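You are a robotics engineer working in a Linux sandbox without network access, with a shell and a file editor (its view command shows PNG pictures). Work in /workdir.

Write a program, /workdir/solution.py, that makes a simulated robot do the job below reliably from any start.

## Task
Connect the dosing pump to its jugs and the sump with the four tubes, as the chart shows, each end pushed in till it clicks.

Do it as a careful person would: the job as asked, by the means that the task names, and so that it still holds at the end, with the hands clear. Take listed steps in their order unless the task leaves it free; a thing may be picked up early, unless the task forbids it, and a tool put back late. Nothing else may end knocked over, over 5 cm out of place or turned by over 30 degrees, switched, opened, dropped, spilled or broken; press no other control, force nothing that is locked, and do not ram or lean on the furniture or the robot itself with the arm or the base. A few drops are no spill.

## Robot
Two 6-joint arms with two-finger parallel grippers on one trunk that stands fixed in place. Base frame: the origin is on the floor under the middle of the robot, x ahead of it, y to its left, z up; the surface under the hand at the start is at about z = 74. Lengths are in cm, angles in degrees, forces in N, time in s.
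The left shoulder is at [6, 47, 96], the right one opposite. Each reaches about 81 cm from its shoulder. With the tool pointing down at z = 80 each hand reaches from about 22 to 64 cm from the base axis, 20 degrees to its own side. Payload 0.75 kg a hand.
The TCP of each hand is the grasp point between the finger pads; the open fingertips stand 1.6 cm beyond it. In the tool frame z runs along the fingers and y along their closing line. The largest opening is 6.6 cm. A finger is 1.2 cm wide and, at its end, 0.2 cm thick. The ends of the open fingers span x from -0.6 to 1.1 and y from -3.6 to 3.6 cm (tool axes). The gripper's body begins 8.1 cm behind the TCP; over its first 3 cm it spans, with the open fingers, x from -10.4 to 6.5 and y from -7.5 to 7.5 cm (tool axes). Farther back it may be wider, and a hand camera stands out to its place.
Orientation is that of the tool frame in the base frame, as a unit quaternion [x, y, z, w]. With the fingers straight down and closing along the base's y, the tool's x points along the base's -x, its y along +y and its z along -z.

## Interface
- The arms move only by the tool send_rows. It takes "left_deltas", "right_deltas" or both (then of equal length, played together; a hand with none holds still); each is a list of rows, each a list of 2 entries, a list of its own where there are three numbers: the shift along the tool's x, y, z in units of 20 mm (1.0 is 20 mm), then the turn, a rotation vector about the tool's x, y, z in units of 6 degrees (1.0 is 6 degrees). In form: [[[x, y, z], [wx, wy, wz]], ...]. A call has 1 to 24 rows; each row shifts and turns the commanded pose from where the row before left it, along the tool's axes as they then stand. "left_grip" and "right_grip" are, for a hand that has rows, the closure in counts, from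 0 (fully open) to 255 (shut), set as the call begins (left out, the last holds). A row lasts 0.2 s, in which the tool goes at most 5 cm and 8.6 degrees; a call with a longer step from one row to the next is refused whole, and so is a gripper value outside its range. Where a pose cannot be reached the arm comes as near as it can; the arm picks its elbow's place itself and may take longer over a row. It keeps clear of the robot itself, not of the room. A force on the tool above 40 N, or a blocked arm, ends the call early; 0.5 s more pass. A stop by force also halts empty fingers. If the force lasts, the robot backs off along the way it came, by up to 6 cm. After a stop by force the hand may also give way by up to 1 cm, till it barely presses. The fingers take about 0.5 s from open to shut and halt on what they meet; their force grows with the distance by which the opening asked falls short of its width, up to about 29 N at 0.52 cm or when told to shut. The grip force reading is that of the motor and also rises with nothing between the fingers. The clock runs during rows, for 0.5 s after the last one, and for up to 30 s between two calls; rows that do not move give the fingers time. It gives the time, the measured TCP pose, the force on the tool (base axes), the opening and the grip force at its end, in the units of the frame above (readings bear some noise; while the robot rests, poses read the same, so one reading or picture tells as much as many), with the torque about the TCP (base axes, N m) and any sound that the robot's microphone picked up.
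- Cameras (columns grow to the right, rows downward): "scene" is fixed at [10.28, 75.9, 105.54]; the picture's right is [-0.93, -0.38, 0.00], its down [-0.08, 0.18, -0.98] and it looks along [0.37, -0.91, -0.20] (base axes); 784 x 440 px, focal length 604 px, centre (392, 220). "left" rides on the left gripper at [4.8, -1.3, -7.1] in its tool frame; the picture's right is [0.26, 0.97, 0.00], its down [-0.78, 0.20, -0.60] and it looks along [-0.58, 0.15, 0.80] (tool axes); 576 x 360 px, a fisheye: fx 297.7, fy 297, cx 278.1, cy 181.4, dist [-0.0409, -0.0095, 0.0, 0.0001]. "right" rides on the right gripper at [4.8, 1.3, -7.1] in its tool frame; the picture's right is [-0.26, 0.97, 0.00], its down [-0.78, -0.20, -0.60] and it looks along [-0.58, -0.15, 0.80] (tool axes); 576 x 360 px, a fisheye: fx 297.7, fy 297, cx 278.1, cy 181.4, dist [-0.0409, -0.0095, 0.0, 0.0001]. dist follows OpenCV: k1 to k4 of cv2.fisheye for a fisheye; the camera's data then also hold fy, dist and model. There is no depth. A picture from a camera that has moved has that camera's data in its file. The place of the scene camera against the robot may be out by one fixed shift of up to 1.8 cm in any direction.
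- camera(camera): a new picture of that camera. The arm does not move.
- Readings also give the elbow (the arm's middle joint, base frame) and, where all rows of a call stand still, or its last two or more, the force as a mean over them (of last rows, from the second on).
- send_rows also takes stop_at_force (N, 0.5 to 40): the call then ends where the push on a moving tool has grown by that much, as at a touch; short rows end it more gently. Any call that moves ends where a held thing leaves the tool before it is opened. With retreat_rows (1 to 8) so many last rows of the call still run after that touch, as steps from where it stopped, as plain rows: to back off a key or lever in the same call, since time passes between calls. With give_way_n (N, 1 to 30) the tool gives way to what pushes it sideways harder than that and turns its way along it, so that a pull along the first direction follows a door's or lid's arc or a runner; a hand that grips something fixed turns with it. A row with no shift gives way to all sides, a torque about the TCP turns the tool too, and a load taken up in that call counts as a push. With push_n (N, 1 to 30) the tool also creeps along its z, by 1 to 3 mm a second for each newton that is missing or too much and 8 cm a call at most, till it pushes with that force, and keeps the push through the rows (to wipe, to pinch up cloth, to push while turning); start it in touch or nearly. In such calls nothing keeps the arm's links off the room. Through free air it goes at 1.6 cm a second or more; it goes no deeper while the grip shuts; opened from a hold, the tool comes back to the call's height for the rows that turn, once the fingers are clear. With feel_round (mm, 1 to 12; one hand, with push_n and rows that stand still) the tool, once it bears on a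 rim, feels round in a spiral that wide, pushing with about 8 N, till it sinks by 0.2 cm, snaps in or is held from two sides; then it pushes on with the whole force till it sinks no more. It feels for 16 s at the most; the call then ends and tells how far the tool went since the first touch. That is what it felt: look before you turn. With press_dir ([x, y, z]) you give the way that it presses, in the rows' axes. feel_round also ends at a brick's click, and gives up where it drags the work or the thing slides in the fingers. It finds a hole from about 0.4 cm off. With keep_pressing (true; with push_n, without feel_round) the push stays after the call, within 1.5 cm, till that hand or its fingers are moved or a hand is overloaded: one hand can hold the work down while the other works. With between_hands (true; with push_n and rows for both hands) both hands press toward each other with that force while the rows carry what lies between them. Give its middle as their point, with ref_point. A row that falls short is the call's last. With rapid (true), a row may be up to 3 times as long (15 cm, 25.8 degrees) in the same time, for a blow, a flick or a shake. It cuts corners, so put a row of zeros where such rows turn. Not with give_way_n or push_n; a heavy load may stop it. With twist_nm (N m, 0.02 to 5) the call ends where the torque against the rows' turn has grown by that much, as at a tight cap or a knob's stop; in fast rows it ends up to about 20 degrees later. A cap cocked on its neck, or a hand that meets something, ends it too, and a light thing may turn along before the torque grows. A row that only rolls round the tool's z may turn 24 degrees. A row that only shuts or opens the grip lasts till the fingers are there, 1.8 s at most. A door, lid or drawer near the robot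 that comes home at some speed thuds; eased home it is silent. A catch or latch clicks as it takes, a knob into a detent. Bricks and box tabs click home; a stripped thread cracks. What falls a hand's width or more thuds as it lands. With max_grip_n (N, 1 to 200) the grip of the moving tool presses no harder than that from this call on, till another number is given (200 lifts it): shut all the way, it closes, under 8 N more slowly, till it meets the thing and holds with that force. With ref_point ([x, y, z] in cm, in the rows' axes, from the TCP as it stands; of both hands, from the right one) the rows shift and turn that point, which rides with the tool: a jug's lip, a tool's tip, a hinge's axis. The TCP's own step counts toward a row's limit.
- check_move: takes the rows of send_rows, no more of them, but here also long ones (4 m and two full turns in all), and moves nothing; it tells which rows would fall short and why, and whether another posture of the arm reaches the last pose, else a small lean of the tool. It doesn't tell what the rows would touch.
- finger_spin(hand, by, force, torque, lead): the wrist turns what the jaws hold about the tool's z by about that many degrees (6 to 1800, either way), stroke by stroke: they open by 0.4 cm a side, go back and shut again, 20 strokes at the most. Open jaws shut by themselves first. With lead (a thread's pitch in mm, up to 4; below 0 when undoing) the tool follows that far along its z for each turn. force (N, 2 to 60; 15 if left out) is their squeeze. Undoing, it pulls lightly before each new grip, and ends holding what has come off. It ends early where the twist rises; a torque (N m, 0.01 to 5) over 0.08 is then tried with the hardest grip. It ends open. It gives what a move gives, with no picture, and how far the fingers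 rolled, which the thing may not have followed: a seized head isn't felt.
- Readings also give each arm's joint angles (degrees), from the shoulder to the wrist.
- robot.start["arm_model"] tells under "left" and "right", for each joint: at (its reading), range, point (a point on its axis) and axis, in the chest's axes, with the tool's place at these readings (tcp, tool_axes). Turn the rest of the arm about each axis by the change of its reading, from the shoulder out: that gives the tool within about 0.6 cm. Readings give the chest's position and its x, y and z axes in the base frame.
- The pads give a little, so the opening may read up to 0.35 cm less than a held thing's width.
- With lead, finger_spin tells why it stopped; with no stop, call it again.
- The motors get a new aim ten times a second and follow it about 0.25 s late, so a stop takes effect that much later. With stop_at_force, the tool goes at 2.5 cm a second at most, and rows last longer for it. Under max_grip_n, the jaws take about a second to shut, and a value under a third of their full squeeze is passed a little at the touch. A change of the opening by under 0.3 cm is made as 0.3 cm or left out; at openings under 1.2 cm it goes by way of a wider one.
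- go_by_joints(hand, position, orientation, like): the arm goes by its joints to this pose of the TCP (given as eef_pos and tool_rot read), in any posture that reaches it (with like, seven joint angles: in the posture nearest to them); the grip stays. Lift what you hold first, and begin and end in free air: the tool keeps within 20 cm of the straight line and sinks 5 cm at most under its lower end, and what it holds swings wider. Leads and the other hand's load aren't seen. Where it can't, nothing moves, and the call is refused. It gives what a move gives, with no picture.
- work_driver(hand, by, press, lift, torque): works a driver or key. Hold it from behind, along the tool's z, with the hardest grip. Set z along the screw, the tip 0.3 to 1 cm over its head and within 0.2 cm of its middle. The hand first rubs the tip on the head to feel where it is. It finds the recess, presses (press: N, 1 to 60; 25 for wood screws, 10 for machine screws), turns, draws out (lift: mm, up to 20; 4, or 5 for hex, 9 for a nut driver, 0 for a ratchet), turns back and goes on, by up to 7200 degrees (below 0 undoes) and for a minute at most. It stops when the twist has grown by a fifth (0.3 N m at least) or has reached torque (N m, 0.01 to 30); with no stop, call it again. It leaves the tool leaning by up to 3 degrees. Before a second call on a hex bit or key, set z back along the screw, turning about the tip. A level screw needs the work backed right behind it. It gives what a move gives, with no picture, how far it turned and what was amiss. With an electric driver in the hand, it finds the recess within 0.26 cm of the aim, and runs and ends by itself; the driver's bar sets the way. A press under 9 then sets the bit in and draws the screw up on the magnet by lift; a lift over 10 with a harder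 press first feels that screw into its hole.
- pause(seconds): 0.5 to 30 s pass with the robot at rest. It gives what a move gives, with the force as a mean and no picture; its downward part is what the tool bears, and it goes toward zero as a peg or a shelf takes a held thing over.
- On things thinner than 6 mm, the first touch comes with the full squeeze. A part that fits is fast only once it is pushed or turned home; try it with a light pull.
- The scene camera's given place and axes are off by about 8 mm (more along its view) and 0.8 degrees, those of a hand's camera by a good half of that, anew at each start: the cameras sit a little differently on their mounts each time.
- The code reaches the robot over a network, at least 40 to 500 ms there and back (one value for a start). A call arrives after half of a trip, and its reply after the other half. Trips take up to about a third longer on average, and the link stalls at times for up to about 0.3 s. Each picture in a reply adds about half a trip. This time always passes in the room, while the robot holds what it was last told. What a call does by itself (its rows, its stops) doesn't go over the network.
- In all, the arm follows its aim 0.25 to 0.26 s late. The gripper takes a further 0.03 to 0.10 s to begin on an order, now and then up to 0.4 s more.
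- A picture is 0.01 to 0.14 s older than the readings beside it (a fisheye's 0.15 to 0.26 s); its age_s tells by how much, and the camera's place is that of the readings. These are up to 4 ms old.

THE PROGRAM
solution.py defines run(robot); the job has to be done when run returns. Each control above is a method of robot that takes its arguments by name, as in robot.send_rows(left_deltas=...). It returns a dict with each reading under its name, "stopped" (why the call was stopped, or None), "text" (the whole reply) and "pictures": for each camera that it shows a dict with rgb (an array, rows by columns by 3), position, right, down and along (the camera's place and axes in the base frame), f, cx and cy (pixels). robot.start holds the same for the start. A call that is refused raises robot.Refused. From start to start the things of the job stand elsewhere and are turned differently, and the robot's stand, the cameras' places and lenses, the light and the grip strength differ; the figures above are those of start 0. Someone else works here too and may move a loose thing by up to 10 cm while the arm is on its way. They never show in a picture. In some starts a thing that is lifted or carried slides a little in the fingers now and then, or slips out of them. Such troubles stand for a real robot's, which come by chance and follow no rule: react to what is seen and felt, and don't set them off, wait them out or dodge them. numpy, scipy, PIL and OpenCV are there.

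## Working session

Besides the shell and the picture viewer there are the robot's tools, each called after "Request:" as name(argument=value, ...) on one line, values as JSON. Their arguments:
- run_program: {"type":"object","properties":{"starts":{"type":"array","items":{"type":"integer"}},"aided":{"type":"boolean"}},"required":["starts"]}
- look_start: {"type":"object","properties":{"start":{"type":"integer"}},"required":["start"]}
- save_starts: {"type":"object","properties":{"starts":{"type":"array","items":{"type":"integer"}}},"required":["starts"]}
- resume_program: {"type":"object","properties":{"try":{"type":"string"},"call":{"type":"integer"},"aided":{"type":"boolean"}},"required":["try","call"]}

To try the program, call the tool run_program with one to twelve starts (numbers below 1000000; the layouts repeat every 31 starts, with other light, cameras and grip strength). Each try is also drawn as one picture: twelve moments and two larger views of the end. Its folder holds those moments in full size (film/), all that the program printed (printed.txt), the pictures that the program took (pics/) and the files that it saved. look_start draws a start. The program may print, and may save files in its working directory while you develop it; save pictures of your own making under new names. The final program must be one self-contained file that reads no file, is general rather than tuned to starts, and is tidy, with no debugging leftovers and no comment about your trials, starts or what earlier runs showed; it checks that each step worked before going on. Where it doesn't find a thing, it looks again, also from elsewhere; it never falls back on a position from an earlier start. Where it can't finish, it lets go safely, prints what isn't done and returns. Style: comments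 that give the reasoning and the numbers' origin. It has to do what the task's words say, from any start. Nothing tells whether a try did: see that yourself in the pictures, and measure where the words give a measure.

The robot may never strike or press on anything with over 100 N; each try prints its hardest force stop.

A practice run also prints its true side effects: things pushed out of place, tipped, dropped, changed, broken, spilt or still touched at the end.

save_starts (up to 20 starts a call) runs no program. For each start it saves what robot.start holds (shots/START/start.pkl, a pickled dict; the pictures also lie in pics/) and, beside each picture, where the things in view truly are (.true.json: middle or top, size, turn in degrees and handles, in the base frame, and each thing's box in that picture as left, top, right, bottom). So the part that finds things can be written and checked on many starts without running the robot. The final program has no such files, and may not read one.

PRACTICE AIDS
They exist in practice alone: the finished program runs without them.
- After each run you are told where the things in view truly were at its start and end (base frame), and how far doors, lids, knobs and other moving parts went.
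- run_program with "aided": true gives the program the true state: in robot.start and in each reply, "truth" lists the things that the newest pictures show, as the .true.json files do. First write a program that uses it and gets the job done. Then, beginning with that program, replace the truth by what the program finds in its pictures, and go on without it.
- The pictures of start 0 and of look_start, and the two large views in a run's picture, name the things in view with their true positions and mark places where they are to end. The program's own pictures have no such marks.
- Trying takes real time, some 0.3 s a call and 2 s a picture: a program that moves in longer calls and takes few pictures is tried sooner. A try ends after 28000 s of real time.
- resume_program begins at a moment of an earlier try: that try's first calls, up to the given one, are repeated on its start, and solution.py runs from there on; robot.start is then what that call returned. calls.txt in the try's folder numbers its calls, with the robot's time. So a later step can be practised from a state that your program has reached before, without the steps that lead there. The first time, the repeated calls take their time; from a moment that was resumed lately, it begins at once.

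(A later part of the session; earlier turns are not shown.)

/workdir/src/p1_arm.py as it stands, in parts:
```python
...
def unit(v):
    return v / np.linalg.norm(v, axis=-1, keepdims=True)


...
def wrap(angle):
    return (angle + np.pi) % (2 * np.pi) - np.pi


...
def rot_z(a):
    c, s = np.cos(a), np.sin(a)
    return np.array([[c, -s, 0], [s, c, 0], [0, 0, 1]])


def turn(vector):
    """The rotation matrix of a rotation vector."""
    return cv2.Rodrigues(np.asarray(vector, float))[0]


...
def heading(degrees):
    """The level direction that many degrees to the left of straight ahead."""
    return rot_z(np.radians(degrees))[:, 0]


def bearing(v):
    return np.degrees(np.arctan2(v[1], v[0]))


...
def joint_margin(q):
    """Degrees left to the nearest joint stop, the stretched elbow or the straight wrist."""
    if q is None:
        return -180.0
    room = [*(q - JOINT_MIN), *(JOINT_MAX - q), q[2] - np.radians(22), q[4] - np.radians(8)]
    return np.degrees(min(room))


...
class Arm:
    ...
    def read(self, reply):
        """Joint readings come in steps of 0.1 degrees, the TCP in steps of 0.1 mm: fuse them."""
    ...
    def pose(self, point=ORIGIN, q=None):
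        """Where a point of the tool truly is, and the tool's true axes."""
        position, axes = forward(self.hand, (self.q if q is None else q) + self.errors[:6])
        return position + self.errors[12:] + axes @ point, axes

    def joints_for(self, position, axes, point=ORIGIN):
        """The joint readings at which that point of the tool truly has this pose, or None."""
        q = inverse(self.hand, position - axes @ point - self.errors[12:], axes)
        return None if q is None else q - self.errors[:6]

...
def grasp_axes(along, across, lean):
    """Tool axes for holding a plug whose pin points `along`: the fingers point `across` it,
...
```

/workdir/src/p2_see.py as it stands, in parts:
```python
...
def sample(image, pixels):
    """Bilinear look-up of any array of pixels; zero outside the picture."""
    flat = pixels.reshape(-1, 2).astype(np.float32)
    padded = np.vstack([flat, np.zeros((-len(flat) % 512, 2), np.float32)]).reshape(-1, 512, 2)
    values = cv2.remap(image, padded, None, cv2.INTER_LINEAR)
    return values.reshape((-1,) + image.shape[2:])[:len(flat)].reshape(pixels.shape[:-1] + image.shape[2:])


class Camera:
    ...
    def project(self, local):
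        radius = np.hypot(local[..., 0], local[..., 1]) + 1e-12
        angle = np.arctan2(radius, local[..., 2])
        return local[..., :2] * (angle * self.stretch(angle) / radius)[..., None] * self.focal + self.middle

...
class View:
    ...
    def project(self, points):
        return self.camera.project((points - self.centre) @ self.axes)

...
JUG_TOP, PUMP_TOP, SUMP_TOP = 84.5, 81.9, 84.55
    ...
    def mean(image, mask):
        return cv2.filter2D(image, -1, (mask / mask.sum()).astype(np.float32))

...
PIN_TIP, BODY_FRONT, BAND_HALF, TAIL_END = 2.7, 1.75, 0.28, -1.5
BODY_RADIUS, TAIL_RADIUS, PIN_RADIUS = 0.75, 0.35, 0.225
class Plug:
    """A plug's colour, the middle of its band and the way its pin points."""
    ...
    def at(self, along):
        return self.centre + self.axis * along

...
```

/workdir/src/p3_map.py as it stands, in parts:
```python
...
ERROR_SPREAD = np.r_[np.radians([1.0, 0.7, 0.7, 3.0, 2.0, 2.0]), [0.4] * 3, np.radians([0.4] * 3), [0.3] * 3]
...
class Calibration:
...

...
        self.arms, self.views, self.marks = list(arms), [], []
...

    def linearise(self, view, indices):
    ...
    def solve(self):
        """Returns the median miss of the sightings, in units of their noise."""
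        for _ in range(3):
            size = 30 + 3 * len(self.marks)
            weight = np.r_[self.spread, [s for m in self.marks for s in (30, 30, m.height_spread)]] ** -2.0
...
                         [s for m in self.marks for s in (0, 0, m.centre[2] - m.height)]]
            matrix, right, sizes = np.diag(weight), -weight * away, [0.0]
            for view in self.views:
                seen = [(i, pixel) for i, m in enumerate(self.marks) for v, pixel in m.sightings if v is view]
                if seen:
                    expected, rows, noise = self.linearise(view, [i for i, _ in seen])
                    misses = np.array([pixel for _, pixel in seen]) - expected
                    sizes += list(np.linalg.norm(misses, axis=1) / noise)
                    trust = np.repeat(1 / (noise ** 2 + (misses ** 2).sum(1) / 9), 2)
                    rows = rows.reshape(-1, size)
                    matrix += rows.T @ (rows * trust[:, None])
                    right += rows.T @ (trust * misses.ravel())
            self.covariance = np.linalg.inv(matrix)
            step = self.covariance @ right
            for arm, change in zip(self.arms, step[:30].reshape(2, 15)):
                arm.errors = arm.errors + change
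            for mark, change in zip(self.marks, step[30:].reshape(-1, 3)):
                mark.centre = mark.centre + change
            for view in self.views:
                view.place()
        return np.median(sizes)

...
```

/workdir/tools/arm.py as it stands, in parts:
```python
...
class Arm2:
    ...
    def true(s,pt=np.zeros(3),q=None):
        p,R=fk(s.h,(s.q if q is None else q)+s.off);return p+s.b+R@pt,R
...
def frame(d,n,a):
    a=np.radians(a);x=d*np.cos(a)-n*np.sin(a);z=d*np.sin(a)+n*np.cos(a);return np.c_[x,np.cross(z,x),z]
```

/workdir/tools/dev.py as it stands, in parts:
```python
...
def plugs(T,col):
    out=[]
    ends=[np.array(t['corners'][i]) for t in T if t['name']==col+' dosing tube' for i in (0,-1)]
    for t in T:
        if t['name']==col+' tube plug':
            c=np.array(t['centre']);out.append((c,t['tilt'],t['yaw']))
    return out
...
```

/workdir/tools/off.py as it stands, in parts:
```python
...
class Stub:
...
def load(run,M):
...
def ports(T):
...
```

View /workdir/v/a.png

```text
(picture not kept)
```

```bash
cd /workdir; python3 - <<'E'
import re
s=open('src/p3_map.py').read()
s=s.replace('''    def __init__(self, arms):
        self.arms, self.views, self.marks = list(arms), [], []
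        self.covariance = np.diag(np.tile(ERROR_SPREAD, 2) ** 2)
''','''    def __init__(self, arms, freedom=1.0):
        self.arms, self.views, self.marks = list(arms), [], []
        self.prior = np.concatenate([arm.errors for arm in self.arms])
        self.spread = np.tile(ERROR_SPREAD, 2) * freedom
        self.covariance = np.diag(self.spread ** 2)
''')
s=s.replace('''np.r_[np.tile(ERROR_SPREAD, 2), [s for m in self.marks for s in (30, 30, m.height_spread)]] ** -2.0
            away = np.r_[self.arms[0].errors, self.arms[1].errors,
''','''np.r_[self.spread, [s for m in self.marks for s in (30, 30, m.height_spread)]] ** -2.0
            away = np.r_[np.concatenate([arm.errors for arm in self.arms]) - self.prior,
''')
open('src/p3_map.py','w').write(s)
E
cat > src/p4_room.py <<'E'
from p3_map import *  # PART

# ---------------------------------------------------------------------------------------
# The things on the table, and how near the hand comes to them
# ---------------------------------------------------------------------------------------


class Port:
    def __init__(self, thing, label, colour, offset):
        self.thing, self.colour, self.offset = thing, colour, np.array([*offset, 0.0])
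        self.name = f"{thing.name} {label}".strip()
        self.taken = False

    @property
    def centre(self):
        return self.thing.position + rot_z(self.thing.yaw) @ self.offset


class Thing:
    """A jug, the pump or the sump. Its frame is level with its ports, x pointing to its back;
    boxes are (x from, x to, y from, y to, top) in that frame."""

    def __init__(self, name, kind, top, boxes, ports):
        self.name, self.kind, self.top, self.boxes = name, kind, top, boxes
        self.ports = [Port(self, *port) for port in ports]
        self.position, self.yaw = None, 0.0

    def locate(self, marks):
        """Lays the pattern of the free ports over the rings found. True if it is there."""
        free = [port for port in self.ports if not port.taken]
        rings = [m for m in marks if m.kind == self.kind and len(m.sightings) > 1]
        pairs = [(port.offset, m.centre, len(m.sightings)) for port in free for m in rings if m.colour == port.colour]
        best = 0, None
        for offset, centre, _ in pairs:
            yaws = [np.radians(bearing(c - centre) - bearing(o - offset)) for o, c, _ in pairs if o is not offset]
            for yaw in [self.yaw] + [wrap(y) for y in yaws if abs(wrap(y)) < 1]:
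                fits = [p for p in pairs if np.linalg.norm(rot_z(yaw) @ (p[0] - offset) + centre - p[1]) < 0.5]
                score = len(fits) + sum(p[2] for p in fits) / 1000
                if len(fits) >= min(len(free), 3) and score > best[0]:
                    best = score, fits
        if best[1] is None:
            return False
        offsets, centres = (np.array([fit[i] for fit in best[1]]) for i in (0, 1))
        if len(offsets) > 1:
            a, b = offsets - offsets.mean(0), centres - centres.mean(0)
            self.yaw = np.arctan2(np.cross(a, b)[:, 2].sum(), (a * b).sum())
        self.position = centres.mean(0) - rot_z(self.yaw) @ offsets.mean(0)
        if self.kind == "jug":
            self.turn_to_lid([view for m in rings if m.colour == free[0].colour for view, _ in m.sightings])
        return True

    def turn_to_lid(self, views):
        """One ring does not show how a jug is turned, but the sides of its coloured lid do."""
        port, yaws = self.ports[0], np.radians(np.arange(-40, 41, 2))
        centre = port.centre
        inside, outside = (np.array([[x, y * sign, 0] for x in np.arange(-5, 5.1, 0.5) for sign in (1, -1)])
                           - port.offset for y in (3.9, 4.6))
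        contrast = [sum(sign * sample(view.coloured[port.colour], view.project(centre + side @ rot_z(yaw).T)).sum()
                        for view in views for sign, side in ((1, inside), (-1, outside))) for yaw in yaws]
        self.yaw = yaws[np.argmax(np.convolve(contrast, np.ones(3), "same"))]
        self.position = centre - rot_z(self.yaw) @ port.offset


def box_distance(points, box):
    outside = np.column_stack([np.maximum(box[0] - points[:, 0], points[:, 0] - box[1]),
                               np.maximum(box[2] - points[:, 1], points[:, 1] - box[3]), points[:, 2] - box[4]])
    return np.linalg.norm(np.maximum(outside, 0), axis=1) + np.minimum(outside.max(1), 0)


def rod_distance(points, start, end):
    share = np.clip((points - start) @ (end - start) / np.sum((end - start) ** 2), 0, 1)
    return np.linalg.norm(points - start - share[:, None] * (end - start), axis=1)


def hand_outline(side, opening):
    """Points over the hand's surface in the tool frame: the tapered fingers, their rail, the
    fisheye camera, the second camera opposite it, and the round body up to the wrist."""
    points = []
    for z in (1.65, 1.1, 0.5, 0, -0.8, -1.7, -2.7, -3.8, -5, -6.3):
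        low, high, thick = (np.interp(z, (-5, 0, 1.65), sizes)
                            for sizes in ((-3.1, -0.9, -0.1), (2.7, 1.1, 0.6), (2.7, 0.8, 0.2)))
        points += [(x, sign * (opening / 2 + y), z) for x in np.linspace(low, high, 3)
                   for y in (0, thick) for sign in (1, -1)]
    points += [(x, y, z) for x in (-3.5, 2.3) for y in np.linspace(-7.5, 7.5, 9) for z in (-7.5, -10.5)]
    points += [(5.2 + x, y - 1.5 * side, z - 8.3) for x in (-1.3, 1.3) for y in (-1.3, 1.3) for z in (-1.3, 1.3)]
    points += [(x, y, z) for x, z in ((-11.4, -11.4), (-10.4, -9.2), (-8, -10), (-6, -11), (-8, -13.7))
               for y in (-2.1, 0, 2.1)]
    points += [(4 * np.cos(a), 4 * np.sin(a), z) for a in np.arange(8) * np.pi / 4 for z in (-13, -17, -21, -24)]
    return np.array(points)


class Room:
    def __init__(self):
        jug = [(-5.5, 5.5, -4.25, 4.25, 0.0), (0.5, 4.8, -2.0, 2.0, 1.3)]
        self.calcium = Thing("calcium jug", "jug", JUG_TOP, jug, [("", "red", (-3.0, 0))])
        self.buffer = Thing("buffer jug", "jug", JUG_TOP, jug, [("", "blue", (-3.0, 0))])
        self.pump = Thing("pump", "pump", PUMP_TOP, [(-5.2, 5.2, -9.5, 9.5, 0.1)],
                          [("A in", "red", (-3.6, 6.9)), ("A out", "red", (-3.6, 2.7)),
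                           ("B in", "blue", (-3.6, -2.7)), ("B out", "blue", (-3.6, -6.9))])
        self.sump = Thing("sump", "sump", SUMP_TOP, [(-6.1, 6.1, -10, 10, 0.05)],
                          [("A", "red", (-4.5, 5.2)), ("B", "blue", (-4.5, -1.2))])
        self.things = [self.calcium, self.buffer, self.pump, self.sump]
        # The robot's own front; the chart is added once the pump, which it stands behind, is found.
        self.walls = [(-30, 12, -40, 40, 125)]
        self.plugs = []

    def distance(self, points, skip=None, table=True):
        """How far the nearest of these points is from everything but the plug to skip."""
        found = [box_distance(points, wall) for wall in self.walls]
        if table:
            found.append(points[:, 2] - TABLE)
        for thing in self.things:
            if thing.position is not None:
                local = (points - thing.position) @ rot_z(thing.yaw)
                found += [box_distance(local, box) for box in thing.boxes]
                # A seated plug stands 3.3 cm high, and its tube goes on upward for a while.
                found += [rod_distance(points, port.centre, port.centre + 6 * UP) - BODY_RADIUS
                          for port in thing.ports if port.taken and port is not skip]
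        found += [rod_distance(points, plug.at(-0.5), plug.at(1.5)) - BODY_RADIUS
                  for plug in self.plugs if plug is not skip]
        return np.min(found)

    def clearance(self, arm, q, outline, **options):
        position, axes = arm.pose(ORIGIN, q)
        return self.distance(position + outline @ axes.T, **options)


# The fingers hold a plug by the middle of its body, near their tips, so that they stay off the
# table when taking it and off the port when it is home.
GRIP_POINT = np.array([0.02, 0.0, 1.0])
GRIP_ALONG = 0.45
SEATED_DEPTH = 0.9


def pick_axes(plug, lean, roll):
    downward = unit(-UP + plug.axis * plug.axis[2])
    return grasp_axes(plug.axis, turn(plug.axis * np.radians(roll)) @ downward, lean)


def ideal_hold(colour, lean):
    """The plug in the tool frame, if it is taken exactly as meant."""
    axis = np.array([np.cos(np.radians(lean)), 0, np.sin(np.radians(lean))])
    return Plug(colour, GRIP_POINT - GRIP_ALONG * axis, axis)


def upright_axes(held, azimuth):
    """Tool axes at which the held plug points straight down and the fingers to that azimuth."""
    across, level = unit(UP - held.axis * held.axis[2]), heading(azimuth)
    return (np.column_stack([-UP, level, np.cross(-UP, level)])
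            @ np.array([held.axis, across, np.cross(held.axis, across)]))


def shortfall(value, good, least):
    """A cost: 0 from a good value up, 1 at the least that will do, endless below."""
    return np.inf if value < least else max(0, (good - value) / (good - least)) ** 2


def pick_options(room, arm, plug, leans):
    """Ways to take a plug as (cost, lean, roll, opening), best first."""
    options = []
    for lean in leans:
        for roll in (0, 10, -10, 20, -20, 35, -35):
            axes, place = pick_axes(plug, lean, roll), plug.at(GRIP_ALONG)
            q, above = (arm.joints_for(place + UP * h, axes, GRIP_POINT) for h in (0, 8))
            reach = shortfall(min(joint_margin(q), joint_margin(above)), 15, 2)
            if reach == np.inf or abs(q - above).max() > 1:
                continue
            for opening in (3.2, 2.4):
                outline = hand_outline(arm.side, opening)
                points = place + (outline - GRIP_POINT) @ axes.T
                # Fingertips that would meet the table can take the plug a little higher instead.
                low = shortfall(points[:, 2].min() - TABLE, 0.15, -0.15)
                rest = shortfall(points[outline[:, 2] < -4, 2].min() - TABLE, 1.5, 0.6)
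                room_left = min(room.distance(points - axes[:, 2] * h / 2 + UP * h / 2, skip=plug, table=False)
                                for h in (0, 2, 5))
                cost = (reach + low + rest + 2 * shortfall(room_left, 1.0, 0.1) + (roll / 30) ** 2
                        + 0.4 * (3.2 - opening))
                if cost < np.inf:
                    options.append((cost, lean, roll, opening))
    return sorted(options)


def insert_options(room, arm, held, port, toward):
    """Ways to put a held plug into a port as (cost, azimuth), best first. The tube leads off
    toward a point, and should not have to pass back over the hand."""
    options, tip = [], held.at(PIN_TIP)
    outline = hand_outline(arm.side, 2.6)
    fingers = outline[:, 2] > -3
    for azimuth in range(-130, 131, 10):
        axes = upright_axes(held, azimuth)
        place = port.centre - UP * SEATED_DEPTH
        q, above = (arm.joints_for(place + UP * h, axes, tip) for h in (0, 7))
        reach = shortfall(min(joint_margin(q), joint_margin(above)), 20, 3)
        if reach == np.inf or abs(q - above).max() > 1:
            continue
        points = place + (outline - tip) @ axes.T
        cost = (reach + shortfall(room.distance(points[fingers], skip=port), 0.5, 0.0)
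                + 2 * shortfall(room.distance(points[~fingers], skip=port), 2.0, 0.4)
                + 2 * max(0, 0.3 - heading(azimuth) @ unit((toward - port.centre) * [1, 1, 0])) ** 2)
        if cost < np.inf:
            options.append((cost, azimuth))
    return sorted(options)
E
ls shots | wc -l; ls shots/0; cd tools; cat > lay.py <<'E'
from off import *
import json
def layout(s,M):
    st=pickle.load(open(f'/workdir/shots/{s}/start.pkl','rb'));T={}
    for f in glob.glob(f'/workdir/shots/{s}/**/*.true.json',recursive=True):
        d=json.load(open(f));d=d if isinstance(d,list) else d.get('things',d)
        for t in d: T[t['name'],tuple(t['centre'])]=t
    return st,list(T.values())
if __name__=='__main__':
    for s in range(31):
        st,T=layout(s,None);print(s,len(T),end=' | ')
    print([t for t in T if 'chart' in t['name'] or 'sump' in t['name'] or 'pump' in t['name']])
E
python3 lay.py
```

```text
31
pics
start.pkl
0 16 | 1 16 | 2 16 | 3 15 | 4 16 | 5 16 | 6 16 | 7 15 | 8 16 | 9 16 | 10 16 | 11 16 | 12 15 | 13 16 | 14 16 | 15 16 | 16 16 | 17 16 | 18 16 | 19 16 | 20 15 | 21 16 | 22 16 | 23 16 | 24 16 | 25 16 | 26 16 | 27 16 | 28 16 | 29 16 | 30 16 | [{'name': 'twin dosing pump', 'centre': [48.8, -0.7, 78.0], 'size': [19.0, 10.4, 8.0], 'yaw': -90.0, 'tilt': 0, 'foot_top_z': [74.0, 82.0], 'box': [67, 112, 224, 231]}, {'name': 'nano sump', 'centre': [51.2, -23.2, 79.3], 'size': [20.0, 12.2, 10.6], 'yaw': -82.0, 'tilt': 0, 'foot_top_z': [74.0, 84.6], 'box': [-30, 60, 77, 200]}]
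```

```bash
cd /workdir/tools; cat >> lay.py <<'E'
def room_of(s,M):
    st,T=layout(s,M);room=M.Room();rb=Stub(st);A={h:M.Arm(rb,h) for h in M.SIDE}
    for t in T:
        for th in room.things:
            if th.name.split()[0] in t['name']: th.position=np.r_[t['centre'][:2],th.top];th.yaw=np.radians((t['yaw']+180)%180-90)
    for col in M.COLOURS:
        ends=[(np.array(t['corners'][i]),k) for k,t in enumerate(T) if t['name']==col+' dosing tube' for i in (0,-1)]
        for t in T:
            if t['name']==col+' tube plug' and ends:
                c=np.array(t['centre']);e,k=min(ends,key=lambda e:abs(np.linalg.norm(e[0]-c)-2.1));ax=M.unit((c-e)*[1,1,0])
                p=M.Plug(col,np.r_[(c-.6*ax)[:2],74.75],ax);p.tube=k;room.plugs.append(p)
    return room,A
E
cat > t9.py <<'E'
from lay import *
import p4_room as M
for s in range(31):
    room,A=room_of(s,M);o=[]
    for k in sorted({p.tube for p in room.plugs}):
        ps=[p for p in room.plugs if p.tube==k];h='left' if np.mean([p.axis[1] for p in ps])<0 else 'right'
        def best(h,leans):
            b=[(M.pick_options(room,A[h],p,leans) or [(99,0,0,0)])[0] for p in ps];return min(b)
        b=best(h,(40,));t='%s%s %.1f'%(h[0],ps[0].colour[0],b[0])
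        if b[0]>1.5:
            b=best(h,(30,20,10,0));t+='[%.1f l%d r%d]'%b[:3]
        o.append(t)
    o2=[]
    if any(t.position is None for t in room.things): print(s,o,'missing');continue
    P=room.pump.ports
    for first,second,h in ((room.buffer.ports[0],P[2],'left'),(room.calcium.ports[0],P[0],'left'),(room.sump.ports[0],P[1],'right'),(room.sump.ports[1],P[3],'right')):
        held=M.ideal_hold('red',40)
        f=lambda h,p,tw:'%.1f@%d'%(M.insert_options(room,A[h],held,p,tw) or [(99,0)])[0]
        t=f(h,first,first.centre+[-10,-10*M.SIDE[h],0]);first.taken=True
        t+=' L'+f('left',second,first.centre)+' R'+f('right',second,first.centre);second.taken=True
        o2.append(t)
    print(s,' '.join(o),'|',' | '.join(o2))
E
python3 t9.py
```

```text
0 lr 0.2 lb 0.0 rr 0.2 rb 99.0[1.1 l0 r0] | 0.0@-70 L1.2@-20 R0.1@10 | 0.0@-110 L0.1@10 R0.1@20 | 0.0@70 L1.2@0 R0.8@10 | 0.0@70 L99.0@0 R0.8@10
1 lr 0.0 lb 0.2 rr 0.0 rb 99.0[99.0 l0 r0] | 0.0@-60 L0.6@-10 R0.1@10 | 0.0@-100 L0.1@10 R0.2@30 | 0.0@70 L0.6@0 R0.9@10 | 0.0@70 L99.0@0 R0.5@10
2 lr 99.0[0.0 l30 r0] lb 0.0 rr 0.0 rb 1.3 | 0.0@-80 L1.9@-20 R0.3@60 | 0.0@-100 L0.4@10 R0.1@20 | 0.0@70 L0.9@0 R0.6@0 | 0.0@70 L99.0@0 R0.5@0
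3 ['lr 99.0[0.0 l0 r0]', 'lb 0.8', 'rr 0.0', 'rb 0.1'] missing
4 lr 0.0 lb 0.0 rb 0.4 | 0.0@-60 L0.1@10 R0.1@20 | 0.0@-110 L0.1@20 R0.8@30 | 0.1@70 L0.3@0 R1.7@10 | 0.0@70 L0.3@0 R0.3@0
5 lr 1.2 lb 0.4 rr 0.0 rb 0.9 | 0.0@-90 L2.6@-40 R0.1@70 | 0.0@-110 L0.5@-10 R0.1@20 | 0.0@70 L2.4@-20 R0.2@0 | 0.0@70 L99.0@0 R0.1@0
6 lr 99.0[99.0 l0 r0] lb 0.3 rr 0.3 rb 99.0[0.0 l0 r0] | 0.2@-60 L99.0@0 R0.1@70 | 0.0@-110 L1.7@-20 R0.1@10 | 0.0@70 L99.0@0 R0.3@0 | 0.0@70 L99.0@0 R0.2@0
7 ['lr 0.0', 'lb 1.0', 'rb 1.0'] missing
8 lr 0.8 lb 0.7 rr 0.0 rb 99.0[1.1 l0 r0] | 0.0@-80 L0.5@0 R0.1@20 | 0.0@-110 L0.1@10 R0.1@30 | 0.0@70 L0.3@0 R0.7@0 | 0.0@70 L1.4@-10 R0.2@0
9 lr 99.0[0.4 l0 r0] lb 0.3 rr 0.0 | 0.1@-60 L1.2@-20 R0.1@10 | 0.0@-110 L0.3@10 R0.1@20 | 0.0@70 L0.8@-10 R0.5@0 | 0.0@70 L99.0@0 R0.3@0
10 lr 0.0 lb 1.2 rb 0.8 | 0.0@-80 L2.7@-30 R0.1@70 | 0.0@-110 L0.8@0 R0.1@20 | 0.0@70 L1.0@-10 R0.4@-10 | 0.0@70 L99.0@0 R0.2@0
11 lr 0.3 lb 1.0 rb 0.2 | 0.0@-70 L1.8@-30 R0.1@70 | 0.0@-100 L0.3@0 R0.1@20 | 0.0@70 L1.4@-10 R0.3@0 | 0.0@70 L99.0@0 R0.3@0
12 ['lr 99.0[0.0 l0 r0]', 'lb 0.4', 'rr 0.2'] missing
13 lr 1.7[0.0 l30 r0] lb 0.0 rr 0.0 rb 0.2 | 0.0@-70 L1.0@-10 R0.1@20 | 0.0@-100 L0.1@10 R0.5@30 | 0.0@70 L0.9@0 R2.1@10 | 0.0@70 L99.0@0 R1.0@-10
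14 lr 0.4 lb 99.0[1.7 l0 r10] rr 0.3 rb 0.2 | 0.0@-80 L99.0@0 R0.1@60 | 0.0@-110 L0.7@-10 R0.1@10 | 0.0@70 L99.0@0 R0.8@10 | 0.0@70 L99.0@0 R1.0@10
15 lr 99.0[0.1 l0 r0] lb 0.8 rr 0.3 rb 0.7 | 0.0@-110 L0.3@0 R0.1@80 | 0.0@-80 L0.1@0 R0.3@30 | 0.0@70 L0.3@0 R0.9@0 | 0.0@70 L1.0@-10 R0.2@0
16 lr 2.0[0.1 l0 r0] lb 0.0 rb 99.0[0.3 l0 r0] | 0.0@-60 L0.4@-10 R0.1@10 | 0.0@-100 L0.1@10 R0.1@30 | 0.0@70 L0.8@10 R0.8@10 | 0.0@70 L99.0@0 R0.8@10
17 lr 99.0[0.3 l0 r0] lb 0.2 rr 99.0[1.4 l0 r-10] rb 99.0[0.1 l0 r0] | 0.0@-70 L0.3@-10 R0.1@10 | 0.0@-100 L0.1@10 R0.4@30 | 0.0@70 L0.5@0 R1.1@0 | 0.0@70 L1.2@-10 R0.2@0
18 lr 1.2 lb 0.2 rb 1.7[0.1 l0 r0] | 0.0@-60 L0.6@0 R0.1@20 | 0.0@-120 L0.1@20 R0.5@30 | 0.0@70 L0.7@0 R1.6@10 | 0.0@70 L2.0@-10 R0.8@0
19 lr 0.1 lb 0.2 rr 0.2 rb 0.4 | 0.0@-60 L0.2@10 R0.1@20 | 0.0@-100 L0.1@30 R0.7@30 | 0.0@70 L0.5@0 R1.2@10 | 0.0@70 L0.7@0 R0.3@10
20 ['lr 0.2', 'lb 0.3', 'rb 99.0[1.0 l0 r0]'] missing
21 lr 0.0 lb 0.1 rr 0.6 | 0.0@-60 L0.2@0 R0.1@20 | 0.0@-100 L0.1@20 R99.0@0 | 0.0@70 L0.5@-10 R4.0@20 | 0.0@70 L0.5@-10 R0.6@0
22 lr 99.0[0.1 l0 r0] lb 0.9 rr 0.4 rb 0.0 | 0.0@-70 L0.6@0 R0.1@70 | 0.0@-110 L0.1@20 R0.1@30 | 0.0@70 L0.8@10 R0.8@10 | 0.0@70 L99.0@0 R0.9@10
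23 lr 0.5 lb 0.3 rb 99.0[0.0 l0 r0] | 0.0@-60 L0.1@10 R0.1@20 | 0.0@-100 L0.1@20 R0.5@40 | 0.0@70 L0.9@10 R1.4@10 | 0.0@70 L1.0@0 R0.9@10
24 lr 0.0 lb 99.0[1.7 l20 r10] rb 0.0 | 0.0@-90 L1.9@-30 R0.1@10 | 0.0@-90 L0.2@-10 R0.1@10 | 0.0@70 L1.1@-10 R0.4@-10 | 0.0@70 L99.0@0 R0.1@0
25 lr 0.0 lb 0.0 rb 99.0[0.6 l0 r0] | 0.0@-80 L1.3@-20 R0.1@10 | 0.0@-110 L0.1@10 R0.1@20 | 0.0@70 L0.7@0 R0.5@0 | 0.0@70 L99.0@0 R0.5@0
26 lr 0.2 lb 1.0 rb 99.0[1.0 l0 r0] | 0.0@-70 L99.0@0 R0.1@70 | 0.0@-90 L99.0@0 R0.3@20 | 0.0@60 L99.0@0 R0.5@0 | 0.0@70 L99.0@0 R0.4@0
27 lr 0.5 lb 0.2 rr 0.2 | 0.0@-70 L1.0@-10 R0.1@20 | 0.0@-120 L0.1@10 R0.1@20 | 0.0@70 L0.5@0 R0.5@0 | 0.0@70 L99.0@0 R0.4@0
28 lr 99.0[0.1 l0 r0] lb 0.3 rr 0.1 rb 0.3 | 0.0@-80 L1.1@-20 R0.1@70 | 0.0@-110 L0.1@10 R0.1@20 | 0.0@70 L0.7@0 R0.5@0 | 0.0@70 L99.0@0 R0.5@10
29 lr 99.0[0.0 l0 r0] lb 0.0 rr 0.3 rb 0.0 | 0.0@-100 L0.4@-10 R0.1@80 | 0.0@-90 L0.1@0 R0.3@20 | 0.0@70 L0.4@0 R0.7@0 | 0.0@70 L1.0@-10 R0.2@0
30 lr 99.0[0.0 l0 r0] lb 0.5 rr 0.2 | 0.1@-60 L0.1@0 R0.1@10 | 0.0@-110 L0.1@20 R0.1@20 | 0.0@70 L0.5@0 R0.5@0 | 0.0@70 L1.3@0 R0.3@10
```

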